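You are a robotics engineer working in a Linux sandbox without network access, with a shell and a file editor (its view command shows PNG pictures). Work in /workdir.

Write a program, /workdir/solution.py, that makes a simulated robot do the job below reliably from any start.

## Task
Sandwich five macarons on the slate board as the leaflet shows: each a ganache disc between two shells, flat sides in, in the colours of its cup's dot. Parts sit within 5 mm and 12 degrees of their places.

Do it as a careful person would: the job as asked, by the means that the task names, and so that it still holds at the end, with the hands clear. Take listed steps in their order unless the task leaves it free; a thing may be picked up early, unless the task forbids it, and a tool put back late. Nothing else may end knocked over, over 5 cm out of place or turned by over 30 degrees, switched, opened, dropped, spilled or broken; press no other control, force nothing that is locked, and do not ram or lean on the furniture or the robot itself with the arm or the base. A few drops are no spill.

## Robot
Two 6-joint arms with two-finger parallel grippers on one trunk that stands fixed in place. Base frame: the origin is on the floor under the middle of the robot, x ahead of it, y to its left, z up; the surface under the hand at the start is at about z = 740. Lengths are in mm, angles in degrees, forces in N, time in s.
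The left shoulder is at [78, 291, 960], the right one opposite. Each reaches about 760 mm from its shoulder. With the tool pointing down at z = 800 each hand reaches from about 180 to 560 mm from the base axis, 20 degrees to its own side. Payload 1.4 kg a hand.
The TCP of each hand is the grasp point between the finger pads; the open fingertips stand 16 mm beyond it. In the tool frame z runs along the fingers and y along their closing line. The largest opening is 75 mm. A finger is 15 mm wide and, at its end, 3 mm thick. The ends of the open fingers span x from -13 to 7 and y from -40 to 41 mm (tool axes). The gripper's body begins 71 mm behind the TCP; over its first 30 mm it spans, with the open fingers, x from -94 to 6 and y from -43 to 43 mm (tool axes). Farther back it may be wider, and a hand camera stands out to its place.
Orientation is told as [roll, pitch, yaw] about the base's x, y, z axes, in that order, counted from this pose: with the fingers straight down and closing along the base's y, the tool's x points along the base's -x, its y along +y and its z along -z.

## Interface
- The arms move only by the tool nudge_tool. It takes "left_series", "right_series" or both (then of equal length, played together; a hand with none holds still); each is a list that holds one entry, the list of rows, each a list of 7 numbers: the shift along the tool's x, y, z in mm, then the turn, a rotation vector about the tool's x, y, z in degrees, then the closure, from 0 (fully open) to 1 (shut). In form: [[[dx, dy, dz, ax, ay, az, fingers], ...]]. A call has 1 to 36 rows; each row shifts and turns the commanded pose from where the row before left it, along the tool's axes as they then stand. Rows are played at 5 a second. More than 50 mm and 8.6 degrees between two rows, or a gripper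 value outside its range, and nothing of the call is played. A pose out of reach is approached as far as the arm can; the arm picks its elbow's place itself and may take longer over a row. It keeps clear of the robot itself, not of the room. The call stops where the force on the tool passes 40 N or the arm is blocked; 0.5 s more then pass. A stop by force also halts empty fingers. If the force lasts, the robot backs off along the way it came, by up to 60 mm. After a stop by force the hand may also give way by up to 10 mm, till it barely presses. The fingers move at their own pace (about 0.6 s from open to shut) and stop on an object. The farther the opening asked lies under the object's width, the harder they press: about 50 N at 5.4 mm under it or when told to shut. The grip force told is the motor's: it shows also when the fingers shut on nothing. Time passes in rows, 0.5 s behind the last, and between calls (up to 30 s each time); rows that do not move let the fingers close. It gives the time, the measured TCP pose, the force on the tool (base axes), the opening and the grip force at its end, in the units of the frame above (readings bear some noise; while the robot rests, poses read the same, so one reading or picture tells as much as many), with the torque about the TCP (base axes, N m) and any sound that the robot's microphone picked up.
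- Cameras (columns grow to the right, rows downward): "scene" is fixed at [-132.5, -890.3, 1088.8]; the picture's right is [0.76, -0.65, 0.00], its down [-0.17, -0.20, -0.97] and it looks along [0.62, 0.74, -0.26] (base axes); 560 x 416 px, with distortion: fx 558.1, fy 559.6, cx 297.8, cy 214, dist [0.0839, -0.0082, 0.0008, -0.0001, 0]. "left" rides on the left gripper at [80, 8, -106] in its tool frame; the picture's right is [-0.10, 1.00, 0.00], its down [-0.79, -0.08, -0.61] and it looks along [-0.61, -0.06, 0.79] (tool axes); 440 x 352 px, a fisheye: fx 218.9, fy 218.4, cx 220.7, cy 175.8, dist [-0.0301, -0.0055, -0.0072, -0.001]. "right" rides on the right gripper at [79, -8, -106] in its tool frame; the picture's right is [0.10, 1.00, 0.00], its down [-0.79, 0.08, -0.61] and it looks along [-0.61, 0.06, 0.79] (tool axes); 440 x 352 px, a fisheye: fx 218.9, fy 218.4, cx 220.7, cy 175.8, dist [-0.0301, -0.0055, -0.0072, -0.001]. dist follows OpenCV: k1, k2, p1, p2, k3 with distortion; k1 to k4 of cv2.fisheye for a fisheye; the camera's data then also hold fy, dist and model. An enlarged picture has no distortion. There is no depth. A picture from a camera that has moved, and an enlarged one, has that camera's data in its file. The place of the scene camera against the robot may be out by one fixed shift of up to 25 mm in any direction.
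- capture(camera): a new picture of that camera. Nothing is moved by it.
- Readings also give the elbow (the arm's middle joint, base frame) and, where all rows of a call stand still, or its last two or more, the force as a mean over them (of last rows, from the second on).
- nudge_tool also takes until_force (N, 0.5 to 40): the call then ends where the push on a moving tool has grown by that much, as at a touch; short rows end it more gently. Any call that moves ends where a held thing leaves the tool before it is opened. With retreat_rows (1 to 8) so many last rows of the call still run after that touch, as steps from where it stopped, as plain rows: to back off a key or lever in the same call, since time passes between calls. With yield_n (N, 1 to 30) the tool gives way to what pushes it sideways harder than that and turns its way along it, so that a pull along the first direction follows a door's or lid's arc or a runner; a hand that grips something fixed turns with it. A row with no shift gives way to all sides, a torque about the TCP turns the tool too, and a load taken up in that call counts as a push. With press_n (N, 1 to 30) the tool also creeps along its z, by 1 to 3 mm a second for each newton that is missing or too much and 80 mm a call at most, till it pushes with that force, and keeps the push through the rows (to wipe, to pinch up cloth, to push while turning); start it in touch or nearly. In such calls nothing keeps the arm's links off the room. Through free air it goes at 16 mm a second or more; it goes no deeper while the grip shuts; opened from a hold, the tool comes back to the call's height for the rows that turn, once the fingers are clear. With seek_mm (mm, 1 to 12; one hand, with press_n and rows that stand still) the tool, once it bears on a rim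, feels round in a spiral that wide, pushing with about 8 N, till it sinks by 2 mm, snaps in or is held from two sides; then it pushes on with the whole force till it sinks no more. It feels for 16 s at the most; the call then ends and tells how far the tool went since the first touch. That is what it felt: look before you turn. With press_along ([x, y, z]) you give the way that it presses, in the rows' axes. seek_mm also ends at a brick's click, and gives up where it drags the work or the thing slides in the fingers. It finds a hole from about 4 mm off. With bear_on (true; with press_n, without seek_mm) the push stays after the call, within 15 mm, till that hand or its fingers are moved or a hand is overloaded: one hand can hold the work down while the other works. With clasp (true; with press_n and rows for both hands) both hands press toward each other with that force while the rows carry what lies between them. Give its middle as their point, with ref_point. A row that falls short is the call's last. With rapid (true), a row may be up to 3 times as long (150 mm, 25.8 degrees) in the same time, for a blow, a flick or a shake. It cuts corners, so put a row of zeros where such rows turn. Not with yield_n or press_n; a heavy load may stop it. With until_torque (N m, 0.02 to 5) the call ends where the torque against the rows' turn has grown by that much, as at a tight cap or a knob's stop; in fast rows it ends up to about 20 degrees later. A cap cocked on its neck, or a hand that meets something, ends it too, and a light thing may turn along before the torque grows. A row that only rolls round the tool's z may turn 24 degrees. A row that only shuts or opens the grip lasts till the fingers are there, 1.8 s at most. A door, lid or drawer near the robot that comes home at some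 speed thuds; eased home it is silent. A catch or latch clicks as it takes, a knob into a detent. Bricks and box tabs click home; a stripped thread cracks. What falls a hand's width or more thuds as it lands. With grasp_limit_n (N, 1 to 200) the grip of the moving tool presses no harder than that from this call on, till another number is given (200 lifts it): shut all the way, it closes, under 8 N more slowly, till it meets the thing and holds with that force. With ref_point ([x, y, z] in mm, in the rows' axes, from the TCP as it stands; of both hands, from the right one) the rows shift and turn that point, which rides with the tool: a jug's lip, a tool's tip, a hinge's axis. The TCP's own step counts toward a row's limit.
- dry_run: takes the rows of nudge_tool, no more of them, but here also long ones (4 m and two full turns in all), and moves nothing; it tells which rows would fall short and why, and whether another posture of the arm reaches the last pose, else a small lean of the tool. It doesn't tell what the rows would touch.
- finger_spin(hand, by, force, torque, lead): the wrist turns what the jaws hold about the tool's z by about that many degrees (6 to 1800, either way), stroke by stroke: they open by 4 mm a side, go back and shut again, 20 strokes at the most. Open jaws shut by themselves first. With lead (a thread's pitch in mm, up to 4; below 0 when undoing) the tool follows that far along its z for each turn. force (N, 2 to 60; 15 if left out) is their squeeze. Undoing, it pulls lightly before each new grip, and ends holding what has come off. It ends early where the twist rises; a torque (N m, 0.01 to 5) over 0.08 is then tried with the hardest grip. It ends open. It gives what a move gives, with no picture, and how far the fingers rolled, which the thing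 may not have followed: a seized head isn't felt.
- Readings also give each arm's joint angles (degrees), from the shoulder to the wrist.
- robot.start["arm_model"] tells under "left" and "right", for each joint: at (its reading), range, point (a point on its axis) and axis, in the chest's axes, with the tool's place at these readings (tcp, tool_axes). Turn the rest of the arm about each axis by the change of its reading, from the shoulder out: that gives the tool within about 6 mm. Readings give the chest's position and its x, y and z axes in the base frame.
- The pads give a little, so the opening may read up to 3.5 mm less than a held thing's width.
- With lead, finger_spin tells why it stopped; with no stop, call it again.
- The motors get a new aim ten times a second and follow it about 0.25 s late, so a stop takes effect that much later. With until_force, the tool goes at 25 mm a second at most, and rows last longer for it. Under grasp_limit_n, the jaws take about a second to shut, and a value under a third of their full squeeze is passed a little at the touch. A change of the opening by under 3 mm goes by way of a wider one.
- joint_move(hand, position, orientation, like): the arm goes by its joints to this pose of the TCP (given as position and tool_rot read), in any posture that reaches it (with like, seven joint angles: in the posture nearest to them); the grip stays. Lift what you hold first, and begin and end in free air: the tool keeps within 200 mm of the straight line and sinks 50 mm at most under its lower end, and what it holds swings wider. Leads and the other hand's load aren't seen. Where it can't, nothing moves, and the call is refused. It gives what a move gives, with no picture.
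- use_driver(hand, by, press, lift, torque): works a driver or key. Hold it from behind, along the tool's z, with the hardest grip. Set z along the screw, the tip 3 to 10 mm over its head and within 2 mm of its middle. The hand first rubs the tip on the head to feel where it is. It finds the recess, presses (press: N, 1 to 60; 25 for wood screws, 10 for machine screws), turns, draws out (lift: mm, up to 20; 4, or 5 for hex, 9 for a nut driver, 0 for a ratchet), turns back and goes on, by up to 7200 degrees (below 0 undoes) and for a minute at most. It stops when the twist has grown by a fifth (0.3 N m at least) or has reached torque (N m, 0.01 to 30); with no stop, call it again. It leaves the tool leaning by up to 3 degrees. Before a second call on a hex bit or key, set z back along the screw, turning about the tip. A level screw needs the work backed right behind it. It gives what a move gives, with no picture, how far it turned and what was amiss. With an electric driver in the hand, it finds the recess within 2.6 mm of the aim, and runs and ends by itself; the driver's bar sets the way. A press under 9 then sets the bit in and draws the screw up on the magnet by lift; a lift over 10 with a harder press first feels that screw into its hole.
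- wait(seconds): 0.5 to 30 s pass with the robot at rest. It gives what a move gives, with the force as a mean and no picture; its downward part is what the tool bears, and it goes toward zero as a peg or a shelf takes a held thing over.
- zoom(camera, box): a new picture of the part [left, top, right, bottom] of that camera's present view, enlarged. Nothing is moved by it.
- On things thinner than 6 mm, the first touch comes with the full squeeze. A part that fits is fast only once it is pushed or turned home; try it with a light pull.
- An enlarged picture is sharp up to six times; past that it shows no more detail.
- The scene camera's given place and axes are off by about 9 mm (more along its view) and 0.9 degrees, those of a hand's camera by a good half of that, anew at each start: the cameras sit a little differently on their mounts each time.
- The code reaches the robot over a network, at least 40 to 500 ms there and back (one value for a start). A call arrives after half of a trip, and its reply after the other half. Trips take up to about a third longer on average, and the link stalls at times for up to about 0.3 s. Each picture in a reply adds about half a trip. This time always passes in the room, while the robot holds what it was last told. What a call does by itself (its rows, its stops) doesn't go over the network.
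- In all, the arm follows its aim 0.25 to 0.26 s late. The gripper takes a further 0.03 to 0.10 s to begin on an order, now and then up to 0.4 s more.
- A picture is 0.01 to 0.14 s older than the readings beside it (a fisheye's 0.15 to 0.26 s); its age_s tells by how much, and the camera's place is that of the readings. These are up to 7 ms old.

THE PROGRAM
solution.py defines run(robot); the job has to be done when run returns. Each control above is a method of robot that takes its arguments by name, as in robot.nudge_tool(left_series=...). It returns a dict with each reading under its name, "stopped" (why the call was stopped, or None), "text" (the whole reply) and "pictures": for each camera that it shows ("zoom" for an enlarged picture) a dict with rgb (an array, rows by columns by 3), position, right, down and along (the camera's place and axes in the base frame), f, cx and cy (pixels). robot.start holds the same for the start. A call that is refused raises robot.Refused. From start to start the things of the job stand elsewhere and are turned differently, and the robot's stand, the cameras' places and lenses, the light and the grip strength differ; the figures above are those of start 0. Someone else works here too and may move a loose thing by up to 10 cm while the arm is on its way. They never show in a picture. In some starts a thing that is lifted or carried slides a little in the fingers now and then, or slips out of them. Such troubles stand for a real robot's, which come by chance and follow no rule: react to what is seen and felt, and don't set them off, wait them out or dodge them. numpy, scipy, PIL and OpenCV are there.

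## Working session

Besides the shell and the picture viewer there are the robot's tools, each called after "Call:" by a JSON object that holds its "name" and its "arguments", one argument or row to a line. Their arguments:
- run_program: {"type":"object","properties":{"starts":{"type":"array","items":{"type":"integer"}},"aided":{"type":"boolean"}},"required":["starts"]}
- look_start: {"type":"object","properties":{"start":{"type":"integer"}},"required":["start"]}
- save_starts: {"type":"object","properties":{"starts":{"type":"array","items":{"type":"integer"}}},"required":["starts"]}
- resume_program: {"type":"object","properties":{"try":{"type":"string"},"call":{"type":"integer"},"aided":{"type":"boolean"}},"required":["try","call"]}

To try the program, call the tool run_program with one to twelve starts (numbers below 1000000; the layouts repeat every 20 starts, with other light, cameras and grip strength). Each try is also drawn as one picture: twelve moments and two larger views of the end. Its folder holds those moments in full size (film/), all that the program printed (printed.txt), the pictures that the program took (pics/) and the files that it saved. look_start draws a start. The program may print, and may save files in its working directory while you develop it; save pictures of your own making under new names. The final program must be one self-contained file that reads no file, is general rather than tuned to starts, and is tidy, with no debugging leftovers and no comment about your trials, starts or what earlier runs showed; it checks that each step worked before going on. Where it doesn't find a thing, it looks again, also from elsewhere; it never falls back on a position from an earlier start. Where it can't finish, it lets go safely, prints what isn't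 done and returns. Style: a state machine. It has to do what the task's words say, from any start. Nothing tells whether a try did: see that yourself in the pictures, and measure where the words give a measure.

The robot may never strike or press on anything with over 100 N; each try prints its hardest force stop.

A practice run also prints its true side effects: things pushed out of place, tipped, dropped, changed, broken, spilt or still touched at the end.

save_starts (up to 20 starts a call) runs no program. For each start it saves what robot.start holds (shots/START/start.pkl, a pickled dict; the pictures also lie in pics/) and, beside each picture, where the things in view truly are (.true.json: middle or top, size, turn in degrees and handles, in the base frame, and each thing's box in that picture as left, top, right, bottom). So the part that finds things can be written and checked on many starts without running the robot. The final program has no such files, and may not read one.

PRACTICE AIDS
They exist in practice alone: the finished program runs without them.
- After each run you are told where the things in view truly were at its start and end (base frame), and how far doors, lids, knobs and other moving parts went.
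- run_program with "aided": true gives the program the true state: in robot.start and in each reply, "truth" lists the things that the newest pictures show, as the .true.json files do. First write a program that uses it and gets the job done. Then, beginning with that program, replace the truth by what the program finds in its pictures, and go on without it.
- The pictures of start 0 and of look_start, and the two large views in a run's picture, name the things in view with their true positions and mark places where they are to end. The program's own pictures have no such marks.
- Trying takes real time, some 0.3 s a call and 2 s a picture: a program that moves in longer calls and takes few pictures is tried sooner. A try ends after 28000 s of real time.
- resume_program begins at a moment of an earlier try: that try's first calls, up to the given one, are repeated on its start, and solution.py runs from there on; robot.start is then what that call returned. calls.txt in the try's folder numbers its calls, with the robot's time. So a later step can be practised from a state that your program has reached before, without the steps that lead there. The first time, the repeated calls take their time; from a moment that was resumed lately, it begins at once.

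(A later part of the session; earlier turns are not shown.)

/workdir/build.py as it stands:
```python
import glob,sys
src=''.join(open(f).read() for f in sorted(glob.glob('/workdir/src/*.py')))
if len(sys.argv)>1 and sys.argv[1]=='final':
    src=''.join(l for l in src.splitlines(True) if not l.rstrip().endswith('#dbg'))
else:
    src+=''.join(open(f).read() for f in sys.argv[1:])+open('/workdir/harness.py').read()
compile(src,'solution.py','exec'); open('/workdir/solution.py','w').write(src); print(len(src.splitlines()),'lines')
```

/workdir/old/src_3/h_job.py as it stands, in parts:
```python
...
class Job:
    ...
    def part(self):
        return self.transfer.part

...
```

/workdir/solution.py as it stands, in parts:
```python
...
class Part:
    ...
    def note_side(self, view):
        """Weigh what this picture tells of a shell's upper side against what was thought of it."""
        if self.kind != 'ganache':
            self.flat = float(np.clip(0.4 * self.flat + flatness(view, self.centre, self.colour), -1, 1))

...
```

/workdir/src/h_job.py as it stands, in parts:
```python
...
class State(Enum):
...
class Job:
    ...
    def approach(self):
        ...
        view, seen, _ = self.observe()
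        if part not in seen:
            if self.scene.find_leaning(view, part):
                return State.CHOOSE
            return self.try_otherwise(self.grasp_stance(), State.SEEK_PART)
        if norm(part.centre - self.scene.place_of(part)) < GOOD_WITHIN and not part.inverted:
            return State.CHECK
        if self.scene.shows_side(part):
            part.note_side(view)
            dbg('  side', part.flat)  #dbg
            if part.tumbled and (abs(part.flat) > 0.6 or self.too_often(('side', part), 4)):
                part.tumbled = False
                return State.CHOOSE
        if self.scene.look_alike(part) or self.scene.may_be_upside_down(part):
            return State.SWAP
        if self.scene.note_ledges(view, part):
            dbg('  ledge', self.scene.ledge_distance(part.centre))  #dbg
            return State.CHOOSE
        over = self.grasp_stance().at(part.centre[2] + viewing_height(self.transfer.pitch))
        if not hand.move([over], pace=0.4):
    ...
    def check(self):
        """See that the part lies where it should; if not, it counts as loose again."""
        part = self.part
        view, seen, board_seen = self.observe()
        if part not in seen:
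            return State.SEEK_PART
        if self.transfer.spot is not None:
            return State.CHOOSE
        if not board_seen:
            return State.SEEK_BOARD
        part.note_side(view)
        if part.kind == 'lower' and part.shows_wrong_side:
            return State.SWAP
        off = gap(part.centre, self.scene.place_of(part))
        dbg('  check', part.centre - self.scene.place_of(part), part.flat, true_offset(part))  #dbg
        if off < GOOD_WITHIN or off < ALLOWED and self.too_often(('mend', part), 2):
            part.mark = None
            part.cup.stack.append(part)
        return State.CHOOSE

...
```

```bash
cd /workdir && python3 - <<'E'
p='src/h_job.py'
s=open(p).read()
s=s.replace("""        part.note_side(view)
        if part.kind == 'lower' and part.shows_wrong_side:
            return State.SWAP
""","""        if part.kind == 'lower':
            part.note_side(view)
            if part.shows_wrong_side:
                return State.SWAP
""")
s=s.replace("""            part.mark = None
            part.cup.stack.append(part)
""","""            part.mark, part.tumbled = None, False
            part.cup.stack.append(part)
""")
open(p,'w').write(s)
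E
cat x_lean.py; cat src/a_head.py; python3 build.py x_lean.py; python3 -c "import ast;ast.parse(open('solution.py').read())"
```

```text
# ---- fault injection (development only): leaning drops and forced flips
_carry, _choose = Job.carry, Job.choose
def _setup(self):
    if not hasattr(self, 'rng'):
        self.rng = np.random.default_rng(int(abs(self.robot.start['left_position'][0] * 1e3 + self.robot.start['right_position'][1] * 10)))
        self.done_faults = set()
        self.drop_parts = [self.scene.parts[self.rng.integers(5 * k, 5 * k + 5)] for k in range(3)]
        self.flip_parts = [self.scene.parts[self.rng.integers(10, 15)], self.scene.parts[self.rng.integers(0, 5)]]
def _faulty_carry(self):
    _setup(self)
    part = self.part
    if part in self.drop_parts and ('drop', part) not in self.done_faults and self.transfer.spot is None:
        self.done_faults.add(('drop', part))
        self.rise()
        self.yaw = self.planner.best_yaw(self.hand, self.part, self.goal(), self.transfer.pitch)
        if self.yaw is not None:
            s = self.release_stance(0).at(HOVER_Z)
            a = self.rng.uniform(0, 360); r = self.rng.uniform(18, 45)
            s = replace(s, tip=s.tip + r * heading(a))
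            if self.travel(s):
                self.hand.grip(48); self.hand.grip(0)
                dbg('  FAULT drop', self.part, self.hand.pose()[0], 'from goal', gap(self.hand.pose()[0], self.goal()))
                return self.lost_part()
    return _carry(self)
def _faulty_choose(self):
    _setup(self)
    for part in self.flip_parts:
        if not part.placed and part.mark and (all(p.placed for p in self.scene.parts[:10]) or part.kind == 'lower' and sum(p.placed for p in self.scene.parts) >= 2) and ('flip', part) not in self.done_faults:
            self.done_faults.add(('flip', part))
            # take it at 45 degrees and tip it over: the program has to turn it back
            t = self.planner.turning(part)
            dbg('  FAULT flip', part, t and t.turn_over)
            if t and t.turn_over:
                self.take_turn(t.hand); self.transfer = t; self.part = part
                return State.APPROACH
    return _choose(self)
Job.carry, Job.choose = _faulty_carry, _faulty_choose
"""Sandwich five macarons on the slate board.

The layers go on in the leaflet's order: all lower shells (flat side up), all
ganache discs, all upper shells (flat side down).  The hand cameras find the
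things and calibrate the arms against them; every grasp and every placing is
aimed from a close picture and checked in another one.  A part that no single
arm can bring to its cup is handed over on a free spot of its tray.  One that
slips out of the fingers is sought, laid flat and, if need be, turned over.

Units: mm, degrees, N.  Positions are in the base frame unless said otherwise.
"""
import itertools
from collections import Counter
from copy import copy
from dataclasses import dataclass, field, replace
from enum import Enum, auto

import cv2
import numpy as np
from scipy.optimize import linear_sum_assignment
from scipy.spatial.transform import Rotation

# ---------------------------------------------------------------- the things

TABLE_Z, TRAY_Z, LEDGE_Z, SLATE_Z, RIM_Z = 740.0, 744.0, 748.5, 753.9, 758.1
CUP_OFFSETS, DOT_OFFSET = 66.0 * np.arange(-2, 3), 39.8
SLATE = np.array([-168, -56.5, 0]), np.array([168, 29.5, SLATE_Z])      # its corners, from the middle cup
TRAY_REACH = 150.0                                                      # of the parts from their tray's middle
UP = np.array([0.0, 0.0, 1.0])


def lathe(profile):
    """Points on a body of revolution, from (height, radius) pairs."""
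    turn = np.linspace(0, 2 * np.pi, 72, endpoint=False)
    return np.array([[r * np.cos(a), r * np.sin(a), z] for z, r in profile for a in turn])


SHELL_PROFILE = [(-5, 20.0), (-3, 20.65), (-0.5, 20.05), (1.5, 19.2), (3, 17.4), (4.2, 13.5), (5, 5)]
SHAPES = {
    'upper': lathe(SHELL_PROFILE),
    'lower': lathe([(-z, r) for z, r in SHELL_PROFILE]),
    'ganache': lathe([(-4, 17.5), (-3.1, 18.7), (3.1, 18.7), (4, 17.5)]),
    'dot': lathe([(0, 12.55)]),
    'rim': lathe([(0, 24.35), (SLATE_Z - RIM_Z, 24.35)]),
}
# The lit tops; the flanks under them may be lost in shadow.
FACES = {**SHAPES, 'lower': lathe([(5, 19.85), (3.3, 20.45)]), 'ganache': lathe([(4, 17.5), (3.1, 18.7)]),
         'rim': lathe([(0, 24.35)])}

DIAMETER = {'disc': 39.5, 'upper': 41.0, 'lower': 41.0, 'ganache': 37.2, 'dot': 25.1, 'rim': 48.7}
USUAL_Z = {'disc': 749.0, 'dot': SLATE_Z, 'rim': RIM_Z}
HALF_HEIGHT = {'lower': 5.0, 'ganache': 4.0, 'upper': 5.0}
FLAT_UP = {'lower': 1, 'ganache': 0, 'upper': -1}
TURNED_OVER = {'lower': 'upper', 'ganache': 'ganache', 'upper': 'lower'}
LAYERS = ['lower', 'ganache', 'upper']
STACK_Z = {'lower': 759.7, 'ganache': 768.4, 'upper': 777.6}    # middles of the parts in a cup

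PAPER_WHITE = np.array([1.017, 1.0, 0.938])     # in the light for which these colours hold
SHELL_COLOURS = {'green': (150, 188, 111), 'yellow': (217, 188, 81), 'purple': (159, 123, 178),
                 'blue': (107, 156, 190), 'brown': (121, 83, 58)}
GANACHE_COLOURS = {'mango': (240, 150, 58), 'vanilla': (228, 222, 205), 'caramel': (212, 165, 100),
                   'raspberry': (187, 56, 70), 'chocolate': (84, 63, 51)}
COLOURS = {**SHELL_COLOURS, **GANACHE_COLOURS}
# Hue range (degrees) and least saturations by which coloured discs are cut out of a picture.
HUE_BANDS = [((6, 66), (0.24, 0.32, 0.42)), ((6, 28), (0.32,)), ((38, 66), (0.32,)), ((66, 145), (0.15, 0.25)),
             ((172, 228), (0.14, 0.22, 0.3, 0.37)), ((245, 320), (0.09, 0.16, 0.22)), ((325, 368), (0.4,))]
WHITE_LEVELS = (110, 130, 150, 170, 190, 210, 228, 243)
LEAST_AGREEMENT, MOST_DOUBT, SIDE_CLEAR = 0.7, 5.0, 0.4
LEAST_LEAN, MOST_LEAN = 8.0, 58.0       # of a part that has come to rest against something

LEAFLET_HALF_WIDTH, LEAFLET_LENGTH, LEAFLET_LEAN = 210.0, 300.0, 30.0

# ----------------------------------------------------------------- the robot

CAMERA_MOUNT = {'left': np.array([79.5, 7.8, -106.3]), 'right': np.array([79.5, -7.8, -106.3])}
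FINGERTIP = np.array([6.5, 0.0, 16.0])      # tool frame: between the near corners of the tips
FULL_OPENING = 75.3
GRIP_FORCE, TOUCH_FORCE, STOP_FORCE = 10, 4, 12
CLOSE_UP = [110, 70, 330, 246]              # part of a hand camera's view around the fingertips
# Corners of a finger and of the gripper's body (tool frame; a finger's y counts from its pad).
FINGER_ENDS = [np.array(corners, float) for corners in (
    [(6.5, 0, 16), (6.5, 3, 16), (-3.5, 0, 16), (-3.5, 3, 16), (6.5, 0, -12), (6.5, 7, -12), (-32, 0, -12)],
    [(6.5, 0, -12), (6.5, 7, -12), (-32, 0, -12), (6.5, 0, -66), (6.5, 28, -66), (-94, 0, -66), (-94, 24, -66)])]
GRIPPER_BODY = np.array([(x, y, z) for x in (6, -94) for y in (-62, 62) for z in (-62, -104)], float)
# Balls (x, y, z, radius) that stand for a finger and for the rest of the hand when room is reckoned.
FINGER_BALLS = np.array([(4.5, 1.5, 14, 2), (-2, 1.5, 14, 2), (2, 3, 0, 4.5), (-14, 3, 2, 4),
                         (-3, 7, -25, 9), (-42, 7, -25, 9), (-80, 12, -62, 14)])
BODY_BALLS = np.array([(x, y, -82, 19) for x in (-8, -78) for y in (-46, 0, 46)] + [(82, 0, -110, 20)])
ARM_RADIUS = 50.0
LEAST_ELBOW, STEADY_ELBOW = 20.0, 40.0      # an arm stretched beyond the second is slow to settle
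PLAY = np.array([0.03, 0.27, 0.12, 0.5, 0.45, 0.44])    # how far friction holds each joint behind its command
PLATFORM = np.array([-400, -500, 0]), np.array([168, 500, 856])     # the robot's own stand

# ------------------------------------------------------------------ the work

HOVER_Z = 805.0                                             # of the fingertips, between the places
# Of the fingertips over a held part's underside: below its widest line, and clear of the cup's rim.
TIP_HEIGHT = {'lower': 5.5, 'ganache': 3.0, 'upper': 0.5}
# Steps by which a part goes down onto its goal.  Fingertips that bore on the ganache would drag it as they open.
SET_HEIGHTS = {'lower': (4, 1, -1, -2), 'ganache': (4, 1, -1), 'upper': (5, 2.2, 2.2)}
GRIP_SPREAD = np.array([2.0, 0.7, 1.5])                     # of a held part's place in the fingers
HELD_LOOKS = 0.99                                           # of its size, as the fingers shade its edge
OPEN_BY = 13.0                                              # over a part's width
LEDGE_ROOM = 12.0                                           # between a finger and a tray's outer edge
PITCHES = np.arange(-10.0, 46, 5)
RELAY_COST = 2.5
LEANING_DEPTH = 2.5                                         # the fingertips go that much deeper round a leaning part
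LEANING_DOUBT = 4.0                                         # of its place; the fingers may feel their way by that much
# A shell is turned over by taking it at the first pitch, standing it on its edge at the second, and leading it
# ahead while the edge, pressed onto the tray, stays behind.
TURNING_PITCHES, TURNING_WAY, TURNING_FORCES = (45.0, -35.0), 35.0, (4, 6, 8)
AIM_WITHIN, GOOD_WITHIN, ALLOWED = 2.0, 3.0, 4.0            # of a part from its place

# Stances as fingertips' x, y, z, then yaw and pitch.
PARKS = {'left': (203, 505, 965, 55, 0), 'right': (265, -443, 965, -35, 0)}
FIRST_LOOKS = [(340, -400, 950, -15, 55), (290, -340, 890, -15, 15), (300, -250, 870, 15, 30), (270, -130, 890, 5, 5)]
# The other looks hold for a leaflet that stands at NEAR_LEAFLET, and are shifted with the real one.
NEAR_LEAFLET = np.array([450.0, -190.0, 0.0])
CLOSE_LOOKS = {
    'right': [(340, -20, 850, 45, 30), (310, -100, 850, -10, 10), (320, -250, 835, 20, 20),
              (300, -500, 850, -25, 10), (380, -490, 835, -20, 30)],
    'left': [(340, 270, 950, -5, 55), (330, 290, 845, -45, 30), (430, 170, 835, -10, 30), (290, 160, 850, -5, 10),
             (330, 40, 845, 10, 25), (300, -20, 855, -50, 20)]}
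# Places from which a lost thing is sought: first counted from its last place, then from the leaflet.
NEARBY_LOOKS = [(0, 0), (-70, 0), (0, 110), (0, -110), (80, 0)]
TABLE_LOOKS = [(-150, 0), (-150, -170), (-140, -340), (-20, -340), (-150, 170), (-130, 350), (-10, 350)]
2181 lines
```

```bash
cd /workdir && cat src/g_plan.py src/e_hand.py
```

```text
# ------------------------------------------------------------------ planning

def grasp_tip(kind, centre, yaw, pitch):
    """Where the fingertips go to hold a part by its widest line (also for stacks of angles)."""
    ahead = np.asarray(5.5 - 0.11 * pitch)[..., None] * heading(yaw)
    return centre - ahead + (TIP_HEIGHT[kind] - HALF_HEIGHT[kind]) * UP


def viewing_height(pitch):
    """The least height over its goal at which the hand's camera still looks down on it."""
    return max(10.0, 2.4 * (pitch - 25))


@dataclass
class Transfer:
    """One part's way in one hand: to its cup, or to a free spot from where the other hand goes on."""
    part: Part
    hand: Hand
    pitch: float
    spot: np.ndarray
    cost: float
    turn_over: bool = False


class Planner:
    """Chooses hands, stances and ways that are in reach and clear of everything."""

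    def __init__(self, scene, hands):
        self.scene, self.hands = scene, hands
        self.free_up_to = 0.0
        self.failed = []        # (hand, stance) that could not be reached

    def _wall(self):
        """The wall stands somewhere behind the leaflet and behind every place where a part has lain."""
        self.free_up_to = max(self.free_up_to, self.scene.leaflet.centre[0] + 160,
                              *(part.centre[0] + 75 for part in self.scene.known_parts()))
        return self.free_up_to

    @staticmethod
    def _room_to_body(hand, q, balls):
        """The hand's room to the stand, the shoulder and the upper arm, as the robot reckons it from its readings."""
        tcp, rot, joints, _ = hand.chain.forward(q)
        centres = tcp[:, None] + balls[:, :3] @ flip(rot)
        shoulder, elbow = joints[:, 1:2], joints[:, 2:3]
        arm = [line_distance(centres, shoulder, end) - ARM_RADIUS for end in (elbow, shoulder - 150 * UP)]
        return np.min(np.min([box_distance(centres, *PLATFORM) + 5, *arm], 0) - balls[:, 3], 1)

    def _room(self, hand, tips, rots, opening, carried):
        """For a stack of poses: the arm's room (below 0 if out of reach), the fingers' room and the elbow's bend."""
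        q, short = hand.chain.inverse(*hand.model.readings_for(tips, rots, 1), margin=4)
        elbow, *wrist = np.moveaxis(hand.chain.forward(q + hand.model.flaws[:6])[2], 1, 0)[2:]
        arm = np.stack([(elbow + wrist[0]) / 2, *wrist], 1) + hand.model.flaws[9:12]
        fingers = FINGER_BALLS + [0, opening / 2, 0, 0]
        balls = np.vstack([fingers, fingers * [1, -1, 1, 1], BODY_BALLS])
        centres = np.concatenate([tips[:, None] + (balls[:, :3] - FINGERTIP) @ flip(rots), arm], 1)
        radii = np.r_[balls[:, 3], [ARM_RADIUS] * 4]

        leaflet = self.scene.leaflet
        slanted = (centres - at_height(leaflet.centre, TABLE_Z)) @ turn(leaflet.yaw * UP) @ turn([0, LEAFLET_LEAN, 0])
        other = next(h for h in self.hands if h is not hand)
        parked = other.chain.forward(other.park_angles)
        parked = np.vstack([parked[0], parked[2], (parked[2][1] + parked[2][2]) / 2])
        room = np.min([
            box_distance(slanted, [0, -LEAFLET_HALF_WIDTH, 0], [150, LEAFLET_HALF_WIDTH, LEAFLET_LENGTH]) - 10,
            box_distance(centres, *PLATFORM),
            self._wall() - centres[..., 0],
            np.linalg.norm(centres[..., None, :] - parked, axis=-1).min(-1) - 70,
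            np.where(radii > 10, centres[..., 2] - RIM_Z + 5, 99)], 0) - radii
        room = np.min([room.min(1), self._room_to_body(hand, q, balls),
                       np.where(short < 1, q[:, 2] - LEAST_ELBOW, -short)], 0)

        parts = [part for part in self.scene.known_parts()
                 if part is not carried and not (carried and part.placed and part.cup is carried.cup)]
        among = [np.maximum(np.linalg.norm((centres - part.centre)[..., :2], axis=-1) - DIAMETER[part.kind] / 2,
                            centres[..., 2] - part.centre[2] - HALF_HEIGHT[part.kind]) - radii for part in parts]
        return room, np.min([*among, self.scene.slate_distance(centres) - radii], (0, 2)), q[:, 2]

    def ratings(self, hand, part, centre, pitches=PITCHES):
        """For each pitch, the cost of the best way to hold a part at this place, and its yaw."""
        turns = np.arange(-75.0, 76, 15)
        pitch, yaw = np.meshgrid(pitches, bearing(centre - hand.chain.shoulder) + turns, indexing='ij')
        tips, rots = grasp_tip(part.shape, centre, yaw.ravel(), pitch.ravel()), attitude(yaw.ravel(), pitch.ravel())
        opening = DIAMETER[part.kind] + OPEN_BY
        room, among, bend = self._room(hand, tips, rots, opening, part)
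        ledge = np.minimum(*(self.scene.ledge_distance(tips + rots @ [-5, way * opening / 2, 0]) for way in (1, -1)))
        cost = (np.maximum(1 - room / 25, 0) ** 2 * 3 + np.maximum(1 - among / 6, 0) ** 2 * 4
                + np.maximum(LEDGE_ROOM - ledge, 0) + np.maximum(STEADY_ELBOW + 5 - bend, 0) ** 2 / 12)
        if part.leans and centre is part.centre:
            cost = cost + (8 * rots[:, :, 1] @ turn(part.tilt)[:, 2]) ** 2      # close along its level width
            among = among + LEANING_DOUBT
        cost = np.where((room > 0) & (among > 0), cost, np.inf).reshape(pitch.shape)
        cost = cost + ((pitch - 15) / 12) ** 2 + (turns / 45) ** 2
        for stance in (stance for other, stance in self.failed if other is hand and gap(stance.tip, centre) < 25):
            cost = cost + 4 * ((np.abs(yaw - stance.yaw) < 20) & (np.abs(pitch - stance.pitch) < 8))
        return cost.min(1), yaw[0, cost.argmin(1)]

    def best_yaw(self, hand, part, centre, pitch):
        costs, yaws = self.ratings(hand, part, centre, [pitch])
        return yaws[0] if np.isfinite(costs[0]) else None

    def can_take(self, part):
        return any(np.isfinite(self.ratings(hand, part, part.centre)[0]).any() for hand in self.hands)

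    def free_spots(self, part):
        """Middles for this part on spots of the trays that other parts have left."""
        others = [other.centre for other in self.scene.known_parts() if other is not part]
        return [spot + HALF_HEIGHT[part.kind] * UP for spot in self.scene.free_spots
                if all(gap(spot, centre) > 48 for centre in others)]

    def resting_spot(self, hand, part, pitch):
        """The free spot where this hand can best lay down the part that it holds, or None."""
        rated = [(self.ratings(hand, part, spot, [pitch])[0][0] + gap(spot, part.centre) / 200, spot)
                 for spot in self.free_spots(part)]
        cost, spot = min(rated, key=lambda pair: pair[0], default=(np.inf, None))
        return spot if np.isfinite(cost) else None

    def transfer(self, part, aside=False):
        """The cheapest first leg of a part's way to its cup, or None.  If aside, it leads to a free spot."""
        picks = {hand: self.ratings(hand, part, part.centre)[0] for hand in self.hands}
        flat_view = np.maximum(PITCHES - 25, 0) / 1.8
        places = {hand: self.ratings(hand, part, self.scene.place_of(part))[0] + flat_view for hand in self.hands}
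        options = [(hand, None, picks[hand] + places[hand] + (np.inf if aside else 0)) for hand in self.hands]
        if min(costs.min() for _, _, costs in options) > RELAY_COST:
            for spot in self.free_spots(part):
                stops = {hand: self.ratings(hand, part, spot)[0] for hand in self.hands}
                options += [(first, spot, picks[first] + stops[first] + RELAY_COST + np.min(stops[last] + places[last]))
                            for first, last in itertools.product(self.hands, repeat=2) if gap(spot, part.centre) > 20]
        hand, spot, costs = min(options, key=lambda option: option[2].min())
        return Transfer(part, hand, PITCHES[costs.argmin()], spot, costs.min()) if np.isfinite(costs.min()) else None

    def turning(self, part):
        """The cheapest way to turn a shell over on a free spot, or to bring it to where that can begin; or None."""
        spots = self.free_spots(part)
        if not spots:
            return None
        crowds = np.array([sum(gap(spot, other.centre) < 100 for other in self.scene.known_parts() if other is not part)
                           for spot in spots])
        turns = {hand: 3 * crowds + [self.ratings(hand, part, spot + 15 * UP, TURNING_PITCHES[1:])[0][0]
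                                     for spot in spots] for hand in self.hands}

        def cost_from(centre, hand):
            return self.ratings(hand, part, centre, TURNING_PITCHES[:1])[0][0] + turns[hand].min()

        options = [Transfer(part, hand, TURNING_PITCHES[0], spots[turns[hand].argmin()], cost_from(part.centre, hand),
                            turn_over=True) for hand in self.hands]
        picks = {hand: self.ratings(hand, part, part.centre)[0] + RELAY_COST for hand in self.hands}
        for spot in (spot for spot in spots if gap(spot, part.centre) > 20):
            onward = min(cost_from(spot, hand) for hand in self.hands)
            for hand in self.hands:
                costs = picks[hand] + self.ratings(hand, part, spot)[0] + onward
                options.append(Transfer(part, hand, PITCHES[costs.argmin()], spot, costs.min()))
        best = min(options, key=lambda option: option.cost)
        return best if np.isfinite(best.cost) else None

    def lookouts(self, place, first):
        """Hands and stances from which to look for something: round its last place first, then everywhere."""
        spots = [at_height(place, HOVER_Z + 50) + [x, y, 0] for x, y in NEARBY_LOOKS]
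        spots += [np.array([x, y, HOVER_Z + 70]) + self.scene.leaflet.centre for x, y in TABLE_LOOKS]
        for spot in spots:
            for hand in sorted(self.hands, key=lambda hand: hand is not first):
                yaw, pitch = np.reshape(np.meshgrid([0.0, -30, 30, -60, 60], [10.0, 0, 25]), (2, -1))
                yaw = yaw + bearing(spot - hand.chain.shoulder)
                room, _, bend = self._room(hand, np.tile(spot, (len(yaw), 1)), attitude(yaw, pitch), FULL_OPENING, None)
                room = np.minimum(room, bend - STEADY_ELBOW)
                if room.max() > 5:
                    best = np.argmax(np.minimum(room, 20))
                    first = hand
                    yield hand, Stance(spot, yaw[best], pitch[best])
                    break

    def _detours(self, start, goal):
        """Lists of points by way of which the fingertips may go: none, beside the slate, or in front of the leaflet."""
        detours, board = [[]], self.scene.board
        for margin in (45, 27):
            sides = [[on_mark(board, np.array([np.clip(off_mark(board, end)[0], -190, 190), y, HOVER_Z]))
                      for end in (start, goal)] for y in (SLATE[0][1] - margin, SLATE[1][1] + margin)]
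            first, last = min(sides, key=lambda side: side[0][0])
            detours += [[first], [last], [first, last]]
        x = max(self.scene.leaflet.centre[0] - 140, 315)
        return detours + [[np.array([x, start[1] + share * (goal[1] - start[1]), z]) for share in shares]
                          for z in (HOVER_Z, HOVER_Z + 70)
                          for shares in ([0.5], [0.25], [0.75], [0], [1], [0.25, 0.75], [0, 1])]

    def route(self, hand, goal, carried):
        """Stances that lead to a goal with room to spare, or else with the most room; None if there is none.

        Short ways come first; with a part in the fingers, those that keep beside the work."""
        start, share, routes = hand.stance(), np.linspace(0, 1, 14)[:, None], []
        for detour in self._detours(start.tip, goal.tip):
            stances = [Stance(tip, 0.7 * bearing(tip - hand.chain.shoulder), 12.0) for tip in detour] + [goal]
            stops = np.array([[*s.tip, s.yaw, s.pitch] for s in [start, *stances]])
            path = np.vstack([p + (q - p) * share for p, q in zip(stops, stops[1:])])
            steps = np.linalg.norm(np.diff(path[:, :3], axis=0), axis=1)
            above_work = steps @ self.scene.is_above_work(path[1:, :3], carried) if hand.closure == 1 else 0
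            routes.append((steps.sum() + 40 * len(detour) + 5 * above_work, stances, path))
        best, most = None, -4.0
        for _, stances, path in sorted(routes, key=lambda route: route[0]):
            room, among, _ = self._room(hand, path[:, :3], attitude(path[:, 3], path[:, 4]), hand.opening, carried)
            room = np.minimum(room, 2 * among)
            if room.min() > min(25, room[0] - 2, room[-1] - 2):
                return stances
            if room.min() > most:
                best, most = stances, room.min()
        return best


# --------------------------------------------------------------------- hands

@dataclass
class Stance:
    """Where the fingertips are, which way the hand faces and how far its fingers lean forward."""
    tip: np.ndarray
    yaw: float
    pitch: float

    @property
    def rot(self):
        return attitude(self.yaw, self.pitch)

    def at(self, z):
        return Stance(at_height(self.tip, z), self.yaw, self.pitch)


def stance_of(x, y, z, yaw, pitch):
    return Stance(np.array([x, y, z], float), yaw, pitch)


def camera_axes(picture):
    return Rotation.from_matrix(np.array([picture['right'], picture['down'], picture['along']]).T).as_matrix()


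class Hand:
    """One arm with its gripper and its camera."""

    def __init__(self, robot, side):
        self.robot, self.side = robot, side
        self.chain = Chain(robot.start['arm_model'][side], np.array(robot.start['chest position']))
        self.closure = 0.0
        self.lag = np.zeros(6)      # of the joints behind their commands
        self._note(robot.start)
        picture = robot.start['pictures'][side]
        self.gains = white_balance(picture['rgb'])
        self.camera_bias = picture['position'] - (self.read_pos + self.read_rot @ CAMERA_MOUNT[side])
        self.model = Calibration(self.chain, CAMERA_MOUNT[side], self.read_rot.T @ camera_axes(picture),
                                 leads=side == 'right')
        self.park = stance_of(*PARKS[side])
        self.park_angles = self.chain.inverse(self.park.tip, self.park.rot)[0]

    def _note(self, reply):
        self.read_pos = np.array(reply[f'{self.side}_position'], float)
        self.read_rot = Rotation.from_euler('xyz', reply[f'{self.side}_tool_rot'], degrees=True).as_matrix() @ TOOL_DOWN
        self.opening = reply[f'{self.side}_grip_width']
        self.support = reply[f'{self.side}_wrist_force'][2]

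    def angles(self):
        return self.chain.inverse(self.read_pos, self.read_rot)[0]

    def pose(self):
        """The true place of the fingertips and the true tool axes."""
        return self.model.fingertip_pose(self.angles())

    def stance(self):
        tip, rot = self.pose()
        yaw = bearing(np.cross(rot[:, 1], UP))
        return Stance(tip, yaw, float(np.degrees(np.arctan2(rot[:, 2] @ heading(yaw), -rot[2, 2]))))

    def _play(self, rows, **options):
        """Play rows; False if they were stopped or fell short."""
        for first in range(0, len(rows), 36):
            series = [[[*map(float, row), self.closure] for row in rows[first:first + 36]]]
            reply = self.robot.nudge_tool(**{f'{self.side}_series': series}, **options)
            self._note(reply)
            dbg(' move', self.side[0], len(rows), options, 't', reply['clock'], 'F', reply[f'{self.side}_wrist_force'], 'w', self.opening, reply[f'{self.side}_grasp_force'], reply['stopped'] or '', [k for k in reply if 'reach' in k] or '')  #dbg
            if reply['stopped'] or any('out of reach' in key for key in reply):
                return False
        return True

    def _arrival(self, q, stance):
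        """The joint angles at a stance, coming straight from the angles q; notes how the joints will lag there."""
        start_pos, start_rot = self.chain.forward(q)[:2]
        pos, rot = self.model.readings_for(stance.tip, stance.rot)
        share = np.array([[0.5], [0.8], [0.95], [1.0]])
        path = self.chain.inverse(start_pos + (pos - start_pos) * share,
                                  turn(rotvec(rot @ start_rot.T) * share) @ start_rot)[0]
        for step in np.diff([q, *path], axis=0):
            self.lag = np.clip(self.lag - 4 * step, -PLAY, PLAY)
        return path[-1]

    def move(self, stances, pace=1.0, rest=1, **options):
        """Go through these stances on straight lines, easing in and out at each; False if stopped on the way."""
        rows, q = [], self.angles()
        elbow = q[2]
        for stance in stances:
            pos, rot = self.chain.forward(q - self.lag)[:2]
            q = self._arrival(q, stance)
            goal_pos, goal_rot = self.chain.forward(q - self.lag)[:2]
            shift, twist = rot.T @ (goal_pos - pos), rotvec(rot.T @ goal_rot)
            count = int(np.ceil(1.5 * max(norm(shift) / 48, norm(twist) / 8.4, 0.01) / pace))
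            share = np.linspace(0, 1, count + 1)
            share = share ** 2 * (3 - 2 * share)
            rows += [np.r_[turn(twist * a).T @ shift, twist] * (b - a) for a, b in zip(share, share[1:])]
        if min(elbow, q[2]) < STEADY_ELBOW and abs(q[2] - elbow) > 2:
            rest += 13
        done = self._play(rows + [np.zeros(6)] * rest, **options)
        self.lag = np.clip(self.lag + 0.35 * (self.angles() - q), -PLAY, PLAY) if done else np.zeros(6)
        dbg('   to', stance.tip, round(stance.yaw), round(stance.pitch), 'miss', self.pose()[0] - stance.tip)  #dbg
        return done

    def ease_down(self, stance, heights=(4, 1, 0)):
        """Go down through these heights over a stance, each step making up for the last; a touch ends it."""
        in_air = self.support
        for above in heights:
            step = stance.at(stance.tip[2] + above)
            if self.pose()[0][2] > step.tip[2] + 0.7:
                stopped = not self.move([step], 0.2, until_force=STOP_FORCE)
                if stopped or above < 2 and self.support > in_air + TOUCH_FORCE:
                    return

    def drag(self, shift, force):
        """Press down with this force, and keep it up along a level way."""
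        rot = self.pose()[1]
        rows = [np.zeros(6)] * 6 + [np.r_[shift @ rot / 14, 0, 0, 0]] * 14
        self._play(rows, press_n=force, press_along=[float(x) for x in -UP @ rot])
        self.lag = np.zeros(6)

    def set_opening(self, width):
        """The fingers go to this width with the next move."""
        self.closure = float(np.clip(1 - width / FULL_OPENING, 0, 1))

    def grip(self, width):
        self.set_opening(width)
        self._play([np.zeros(6)] * 2, grasp_limit_n=GRIP_FORCE)

    def look(self, close_up=False):
        if close_up:
            picture = self.robot.zoom(camera=self.side, box=CLOSE_UP)['pictures']['zoom']
        else:
            picture = self.robot.capture(camera=self.side)['pictures'][self.side]
        self.read_rot = camera_axes(picture) @ self.model.mount_rot.T
        self.read_pos = picture['position'] - self.camera_bias - self.read_rot @ self.model.mount_pos
        view = View(picture, self.angles(), self.opening, self.gains)
        self.model.place(view)
        view.block_out()
        return view
```

Call:
{"name": "run_program", "arguments": {
  "starts": [227,233,226,222],
  "aided": true
}}

```text
start 227: the program ran to its end; ended at 1059 s after 661 calls; force stops 0; side effects: none; picture: runs/034_start227/film.png
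truly, at the start (base frame, mm): slate board middle [418.0, -240.0, 749.0], turned -82.0 degrees; green shell middle [519.0, 93.0, 749.0], turned 92.0 degrees; chocolate ganache disc middle [469.0, -567.0, 748.0], turned -78.0 degrees; green shell middle [516.0, 160.0, 749.0], turned -88.0 degrees; yellow shell middle [318.0, 84.0, 749.0], turned 92.0 degrees; mango ganache disc middle [390.0, -516.0, 748.0], turned -78.0 degrees; yellow shell middle [315.0, 152.0, 749.0], turned -88.0 degrees; purple shell middle [452.0, 90.0, 749.0], turned 92.0 degrees; vanilla ganache disc middle [403.0, -580.0, 748.0], turned -78.0 degrees; purple shell middle [449.0, 158.0, 749.0], turned -88.0 degrees; brown shell middle [586.0, 95.0, 749.0], turned 92.0 degrees; caramel ganache disc middle [521.0, -488.0, 748.0], turned -78.0 degrees; brown shell middle [583.0, 163.0, 749.0], turned -88.0 degrees; blue shell middle [385.0, 87.0, 749.0], turned 92.0 degrees; raspberry ganache disc middle [455.0, -502.0, 748.0], turned -78.0 degrees; blue shell middle [382.0, 155.0, 749.0], turned -88.0 degrees
truly, at the end (base frame, mm): slate board middle [418.0, -240.0, 749.0], turned -82.0 degrees; green shell middle [413.0, -107.0, 759.0], turned 100.0 degrees; chocolate ganache disc middle [413.0, -107.0, 768.0], turned -18.0 degrees; green shell middle [413.0, -109.0, 778.0], turned -120.0 degrees; yellow shell middle [422.0, -172.0, 759.0], turned 60.0 degrees; mango ganache disc middle [421.0, -172.0, 768.0], turned -28.0 degrees; yellow shell middle [423.0, -173.0, 778.0], turned -129.0 degrees; purple shell middle [431.0, -238.0, 759.0], turned 39.0 degrees; vanilla ganache disc middle [429.0, -235.0, 768.0], turned -33.0 degrees; purple shell middle [432.0, -239.0, 778.0],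 turned -128.0 degrees; brown shell middle [440.0, -304.0, 759.0], turned -23.0 degrees; caramel ganache disc middle [440.0, -302.0, 768.0], turned -75.0 degrees; brown shell middle [442.0, -303.0, 778.0], turned -42.0 degrees; blue shell middle [449.0, -369.0, 759.0], turned 34.0 degrees; raspberry ganache disc middle [451.0, -369.0, 768.0], turned -62.0 degrees; blue shell middle [449.0, -369.0, 778.0], turned -152.0 degrees

start 233: the program ran to its end; ended at 1424 s after 765 calls; force stops 0; side effects: none; picture: runs/034_start233/film.png
truly, at the start (base frame, mm): slate board middle [339.0, -118.0, 749.0], turned -87.0 degrees; green shell middle [418.0, 216.0, 749.0], turned 86.0 degrees; chocolate ganache disc middle [424.0, -485.0, 748.0], turned -93.0 degrees; green shell middle [422.0, 301.0, 749.0], turned 63.0 degrees; yellow shell middle [218.0, 229.0, 749.0], turned 86.0 degrees; mango ganache disc middle [361.0, -415.0, 748.0], turned -93.0 degrees; yellow shell middle [222.0, 297.0, 749.0], turned -94.0 degrees; purple shell middle [351.0, 221.0, 749.0], turned 86.0 degrees; vanilla ganache disc middle [357.0, -481.0, 748.0], turned -93.0 degrees; purple shell middle [356.0, 288.0, 749.0], turned -94.0 degrees; brown shell middle [485.0, 212.0, 749.0], turned 86.0 degrees; caramel ganache disc middle [494.0, -422.0, 748.0], turned -93.0 degrees; brown shell middle [490.0, 280.0, 749.0], turned -94.0 degrees; blue shell middle [285.0, 225.0, 749.0], turned 86.0 degrees; raspberry ganache disc middle [428.0, -419.0, 748.0], turned -93.0 degrees; blue shell middle [289.0, 293.0, 749.0], turned -94.0 degrees
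truly, at the end (base frame, mm): slate board middle [339.0, -118.0, 749.0], turned -87.0 degrees; green shell middle [346.0, 15.0, 759.0], turned 57.0 degrees; chocolate ganache disc middle [345.0, 15.0, 768.0], turned -18.0 degrees; green shell middle [345.0, 14.0, 778.0], turned -29.0 degrees; yellow shell middle [349.0, -51.0, 759.0], turned 67.0 degrees; mango ganache disc middle [351.0, -50.0, 768.0], turned -33.0 degrees; yellow shell middle [350.0, -50.0, 778.0], turned -105.0 degrees; purple shell middle [356.0, -118.0, 760.0], turned 56.0 degrees; vanilla ganache disc middle [344.0, -115.0, 768.0], turned -19.0 degrees; purple shell middle [342.0, -399.0, 752.0], turned -11.0 degrees; brown shell middle [355.0, -184.0, 759.0], turned 67.0 degrees; caramel ganache disc middle [356.0, -185.0, 768.0], turned -65.0 degrees; brown shell middle [356.0, -183.0, 778.0], turned -150.0 degrees; blue shell middle [359.0, -250.0, 759.0], turned 31.0 degrees; raspberry ganache disc middle [358.0, -249.0, 768.0], turned -67.0 degrees; blue shell middle [357.0, -250.0, 778.0], turned -119.0 degrees
Not done: the purple upper shell is not in its place; the purple upper shell could not be brought there.

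start 226: the program ran to its end; ended at 1056 s after 655 calls; force stops 0; side effects: none; picture: runs/034_start226/film.png
truly, at the start (base frame, mm): slate board middle [322.0, -170.0, 749.0], turned 106.0 degrees; green shell middle [547.0, 88.0, 749.0], turned 94.0 degrees; chocolate ganache disc middle [421.0, -598.0, 748.0], turned -91.0 degrees; green shell middle [543.0, 156.0, 749.0], turned -86.0 degrees; yellow shell middle [347.0, 75.0, 749.0], turned 94.0 degrees; mango ganache disc middle [356.0, -530.0, 748.0], turned -91.0 degrees; yellow shell middle [342.0, 143.0, 749.0], turned -86.0 degrees; purple shell middle [481.0, 84.0, 749.0], turned 94.0 degrees; vanilla ganache disc middle [354.0, -596.0, 748.0], turned -91.0 degrees; purple shell middle [476.0, 152.0, 749.0], turned -86.0 degrees; brown shell middle [614.0, 93.0, 749.0], turned 94.0 degrees; caramel ganache disc middle [486.0, -523.0, 748.0], turned 11.0 degrees; brown shell middle [610.0, 161.0, 749.0], turned -86.0 degrees; blue shell middle [414.0, 79.0, 749.0], turned 94.0 degrees; raspberry ganache disc middle [429.0, -523.0, 748.0], turned 90.0 degrees; blue shell middle [409.0, 147.0, 749.0], turned -86.0 degrees
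truly, at the end (base frame, mm): slate board middle [322.0, -170.0, 749.0], turned 106.0 degrees; green shell middle [347.0, -300.0, 759.0], turned 7.0 degrees; chocolate ganache disc middle [347.0, -301.0, 768.0], turned -51.0 degrees; green shell middle [347.0, -300.0, 778.0], turned -165.0 degrees; yellow shell middle [328.0, -237.0, 759.0], turned 12.0 degrees; mango ganache disc middle [328.0, -236.0, 768.0], turned -39.0 degrees; yellow shell middle [330.0, -237.0, 778.0], turned -130.0 degrees; purple shell middle [310.0, -174.0, 759.0], turned 25.0 degrees; vanilla ganache disc middle [312.0, -171.0, 769.0], turned -2.0 degrees; purple shell middle [310.0, -173.0, 778.0], turned -151.0 degrees; brown shell middle [292.0, -110.0, 759.0], turned 50.0 degrees; caramel ganache disc middle [292.0, -108.0, 768.0], turned 126.0 degrees; brown shell middle [293.0, -111.0, 778.0], turned -136.0 degrees; blue shell middle [273.0, -46.0, 759.0], turned 49.0 degrees; raspberry ganache disc middle [274.0, -48.0, 768.0], turned 172.0 degrees; blue shell middle [273.0, -46.0, 778.0], turned -139.0 degrees

start 222: the program ran to its end; ended at 879 s after 578 calls; force stops 0; side effects: none; picture: runs/034_start222/film.png
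truly, at the start (base frame, mm): slate board middle [472.0, -213.0, 749.0], turned -85.0 degrees; green shell middle [522.0, 91.0, 749.0], turned 81.0 degrees; chocolate ganache disc middle [480.0, -574.0, 748.0], turned -91.0 degrees; green shell middle [533.0, 158.0, 749.0], turned -99.0 degrees; yellow shell middle [324.0, 122.0, 749.0], turned 81.0 degrees; mango ganache disc middle [414.0, -507.0, 748.0], turned -91.0 degrees; yellow shell middle [334.0, 189.0, 749.0], turned -99.0 degrees; purple shell middle [456.0, 101.0, 749.0], turned 81.0 degrees; vanilla ganache disc middle [413.0, -573.0, 748.0], turned -91.0 degrees; purple shell middle [467.0, 168.0, 749.0], turned -99.0 degrees; brown shell middle [588.0, 80.0, 749.0], turned 81.0 degrees; caramel ganache disc middle [548.0, -509.0, 748.0], turned -91.0 degrees; brown shell middle [599.0, 147.0, 749.0], turned -99.0 degrees; blue shell middle [390.0, 111.0, 749.0], turned 81.0 degrees; raspberry ganache disc middle [474.0, -489.0, 748.0], turned 115.0 degrees; blue shell middle [400.0, 179.0, 749.0], turned -99.0 degrees
truly, at the end (base frame, mm): slate board middle [472.0, -212.0, 749.0], turned -85.0 degrees; green shell middle [474.0, -80.0, 759.0], turned 52.0 degrees; chocolate ganache disc middle [476.0, -80.0, 768.0], turned -60.0 degrees; green shell middle [474.0, -80.0, 778.0], turned -124.0 degrees; yellow shell middle [480.0, -146.0, 759.0], turned 43.0 degrees; mango ganache disc middle [479.0, -146.0, 768.0], turned -83.0 degrees; yellow shell middle [481.0, -146.0, 778.0], turned -139.0 degrees; purple shell middle [485.0, -211.0, 759.0], turned 48.0 degrees; vanilla ganache disc middle [487.0, -211.0, 768.0], turned -43.0 degrees; purple shell middle [487.0, -212.0, 778.0], turned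 -160.0 degrees; brown shell middle [491.0, -277.0, 759.0], turned 18.0 degrees; caramel ganache disc middle [491.0, -278.0, 768.0], turned -65.0 degrees; brown shell middle [492.0, -276.0, 778.0], turned -170.0 degrees; blue shell middle [497.0, -343.0, 759.0], turned 25.0 degrees; raspberry ganache disc middle [497.0, -343.0, 768.0], turned 164.0 degrees; blue shell middle [497.0, -342.0, 778.0], turned -139.0 degrees
```

```bash
cd /workdir && python3 score.py $(ls runs | grep ^034); grep -n "FAULT\|purple upper\|leaning\|side" runs/034_start233/log.txt | grep -v "^.*== " | cut -c1-220 | tail -80
```

```text
start222 l3.3>0.7 g2.1>2.2 u0.7>0.7 | l2.2>1.0 g1.2>1.2 u1.6>1.6 | l0.6>0.5 g1.6>1.6 u1.9>1.9 | l0.5>0.5 g1.4>1.4 u1.0>1.0 | l1.0>0.7 g0.7>0.7 u0.3>0.3
start226 l0.8>1.7 g1.6>1.6 u1.7>1.7 | l0.8>0.8 g1.4>1.4 u2.8>2.8 | l1.0>1.0 g3.4>4.0 u1.2>1.2 | l1.2>1.2 g2.5>2.6 u2.3>2.3 | l1.1>0.9 g3.9>1.8 u0.9>0.9
start227 l2.0>0.4 g0.4>0.4 u1.6>1.6 | l2.5>0.8 g1.4>1.4 u0.9>0.9 | l0.6>0.4 g1.0>3.9 u1.1>1.1 | l1.6>0.8 g0.7>1.6 u1.5>1.5 | l1.1>0.8 g1.3>1.3 u0.8>0.8
start233 l1.6>0.6 g0.7>0.7 u0.8>0.8 | l2.6>0.4 g1.0>2.4 u1.7>1.7 | l1.6>3.6 g1.5>8.8 u - > -  | l2.3>1.2 g1.2>1.8 u0.2>0.2 | l1.0>1.0 g1.4>1.4 u2.5>2.5
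527:  FAULT drop yellow lower shell [349.  -24.6 802.3] from goal 33.36514525244771
543:  side 1.0
552:  side 1.0
800:  FAULT drop caramel ganache [ 318.5 -196.5  807.9] from goal 35.86654923466617
807:  leaning [ 319.5 -195.2  758.1] (array([ 326.9, -194.5,  762.2]), array([  8.7, -12.1,   0. ]), '0.98 0.98', True) ('TRUE', ([328.0, -189.0, 763.0], 17))
816:  leaning [ 320.1 -195.   758.1] (array([ 326.4, -194.2,  763.8]), array([ -4.3, -11.8,   0. ]), '0.98 0.98', True) ('TRUE', ([328.0, -189.0, 763.0], 17))
822:  leaning [ 323.  -197.6  758.1] (array([ 324.6, -194.1,  765. ]), array([  3. , -15.9,   0. ]), '1.00 1.00', True) ('TRUE', ([328.0, -189.0, 763.0], 17))
828:  leaning [ 322.2 -197.8  758.1] (array([ 324.8, -194.2,  764.3]), array([  3.7, -16.9,   0. ]), '1.00 1.00', True) ('TRUE', ([328.0, -189.0, 763.0], 17))
937:  leaning [ 363.  -188.2  758.1] (array([ 358. , -189.6,  763. ]), array([-2.4, -6.1,  0. ]), '0.98 0.98', True) ('TRUE', ([361.0, -183.0, 761.0], 171))
953:  side 1.0
1118:  FAULT flip yellow upper shell True
1124:  side -1.0
1171:  side -1.0
1179:  side -1.0
1190:  side -0.9648679628579838
1199:  side -1.0
1250:  plan purple upper shell left 15.0 None 0.0
1256:  side -1.0
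1276:  FAULT drop purple upper shell [350.6 -87.7 799.9] from goal 35.31317749644359
1285:  leaning [ 369.  -100.9  758.1] (array([358. , -92.5, 770.5]), array([-5. , -3.1,  0. ]), '1.00 1.00', True) ('TRUE', ([356.0, -85.0, 778.0], 0))
1291:  leaning [368.8 -97.5 758.1] (array([360.3, -92.7, 766.6]), array([-6. , -7.1,  0. ]), '0.61 1.00', True) ('TRUE', ([356.0, -85.0, 778.0], 0))
1293:  plan purple upper shell left 15.0 [420.3 210.5 749. ] 2.576808573178732
1300:  leaning [367.1 -97.6 758.1] (array([357.1, -91.2, 771.7]), array([-4.2, -3.4,  0. ]), '1.00 1.00', True) ('TRUE', ([356.0, -85.0, 778.0], 0))
1306:  leaning [367.3 -99.8 758.1] (array([358.2, -92.3, 769.3]), array([-5.8, -6.8,  0. ]), '0.55 1.00', True) ('TRUE', ([356.0, -85.0, 778.0], 0))
1312:  leaning [ 370.  -101.5  758.1] (array([357.3, -91.1, 771.4]), array([-7.1, -3.7,  0. ]), '0.79 1.00', True) ('TRUE', ([356.0, -85.0, 778.0], 0))
1330:  find purple upper shell [ 386.8 -145.1  749. ] 2.75 0.00
1332:  plan purple upper shell left 15.0 [420.3 210.5 749. ] 2.5
1339:  side -0.7922157405703064
1341:  plan purple upper shell right 15.0 None 0.0
1350:  leaning [ 390.4 -116.9  758.1] (array([ 378.4, -119.1,  760.8]), array([-4.6, -9.9,  0. ]), '0.61 1.00', True) ('TRUE', ([357.0, -122.0, 761.0], 170))
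1352:  plan purple upper shell left 15.0 [420.3 210.5 749. ] 3.8135876896462424
1361:  leaning [ 391.8 -134.6  758.1] (array([ 381.8, -129.8,  759.1]), array([-6.2, -2.2,  0. ]), '0.66 1.00', True) ('TRUE', ([357.0, -122.0, 761.0], 170))
1367:  leaning [ 388.7 -134.8  758.1] (array([ 379.8, -131.2,  758.3]), array([-7.9, -0.1,  0. ]), '0.64 1.00', True) ('TRUE', ([357.0, -122.0, 761.0], 170))
1373:  leaning [ 390.5 -139.6  758.1] (array([ 376.2, -127.1,  768.4]), array([-6.7, -8.6,  0. ]), '0.66 1.00', True) ('TRUE', ([357.0, -122.0, 761.0], 170))
1394:  leaning [ 151.  -139.9  758.1] (array([ 160. , -136. ,  763.9]), array([-15.8, -37.5,   0. ]), '0.64 0.75', True) ('TRUE', ([356.0, -117.0, 760.0], 173))
1400:  leaning [ 159.  -123.7  758.1] (array([ 171.8, -118.2,  760.1]), array([ -4.4, -49.9,   0. ]), '0.54 0.60', True) ('TRUE', ([334.0, -75.0, 770.0], 38))
1401:  leaning [473.  166.3 758.1] (array([483.5, 165.1, 759.8]), array([-35.2, -11.9,   0. ]), '0.39 0.69', True) ('TRUE', ([334.0, -75.0, 770.0], 38))
1409:  find purple upper shell [337.7 -48.8 749. ] 2.25 0.04
1411:  plan purple upper shell right 15.0 [ 419.6 -489.8  749. ] 5.44529487313917
1418:  leaning [337.6 -83.4 758.1] (array([336.7, -77.4, 762.9]), array([  5.5, -35.4,   0. ]), '0.73 0.98', True) ('TRUE', ([334.0, -75.0, 770.0], 38))
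1420:  plan purple upper shell right 20.0 [ 419.6 -489.8  749. ] 9.447409357437325
1427:  leaning [334.6 -83.1 758.1] (array([333.3, -80.3, 770.1]), array([ 27.5, -21. ,   0. ]), '0.98 0.98', True) ('TRUE', ([334.0, -75.0, 770.0], 38))
1433:  leaning [331.3 -82.2 758.1] (array([334. , -79.4, 768.3]), array([ 14.4, -19.4,   0. ]), '0.70 1.00', True) ('TRUE', ([334.0, -75.0, 770.0], 38))
1439:  leaning [332.9 -82.4 758.1] (array([334.6, -78.8, 767. ]), array([ 21.7, -16.6,   0. ]), '0.66 0.97', True) ('TRUE', ([334.0, -75.0, 770.0], 38))
1482:  plan purple upper shell right 15.0 [ 353. -485.  749.] 2.5
1488:  side 0.33359809948755087
1533:  plan purple upper shell right 15.0 [ 419.6 -489.8  749. ] 2.5
1539:  side 0.17554052344580692
1582:  plan purple upper shell right 15.0 [ 353. -485.  749.] 2.5
1588:  side 0.106712759700581
1633:  plan purple upper shell right 15.0 [ 419.6 -489.8  749. ] 2.5
1639:  side 0.008871988463451122
1684:  plan purple upper shell right 15.0 [ 353. -485.  749.] 2.5
1690:  side 0.22612099647357067
1692:  plan purple upper shell right 15.0 None 0.0
1698:  side 0.539038075102827
1701:  plan purple upper shell right 15.0 None 0.4444444444444444
1707:  side 0.6853130435380401
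1710:  plan purple upper shell right 15.0 None 0.4444444444444444
1716:  side 0.9777301747604863
1727:  side -1.0
1798:  side -1.0
1849:  side -1.0
1904:  side -1.0
1921:  side -1.0
1939:  side 0.6
1948:  side -0.76
1997:  plan purple upper shell right 45.0 [ 356.1 -419.   749. ] 25.768429193948393
2003:  side 0.30285460545380427
2041:  find purple upper shell [ 342.7 -396.4  749. ] 1.66 0.30
2043:  plan purple upper shell right 5.0 [ 356.1 -419.   749. ] 11.784630571922275
2049:  side 0.3102942776796198
2051:  plan purple upper shell right 5.0 None 9.513614347147753
2057:  side 0.6134585225393241
2060:  plan purple upper shell right 45.0 [ 356.1 -419.   749. ] 32.39660266492492
2066:  side -0.38813842065924564
2081:  plan purple upper shell right 45.0 [ 356.1 -419.   749. ] 35.76250775178955
2088:  side 0.36420105150679294
2127:  find purple upper shell [ 338.8 -404.2  749. ] 1.51 0.27
2129:  plan purple upper shell right 15.0 [ 356.1 -419.   749. ] 9.533098893840661
```

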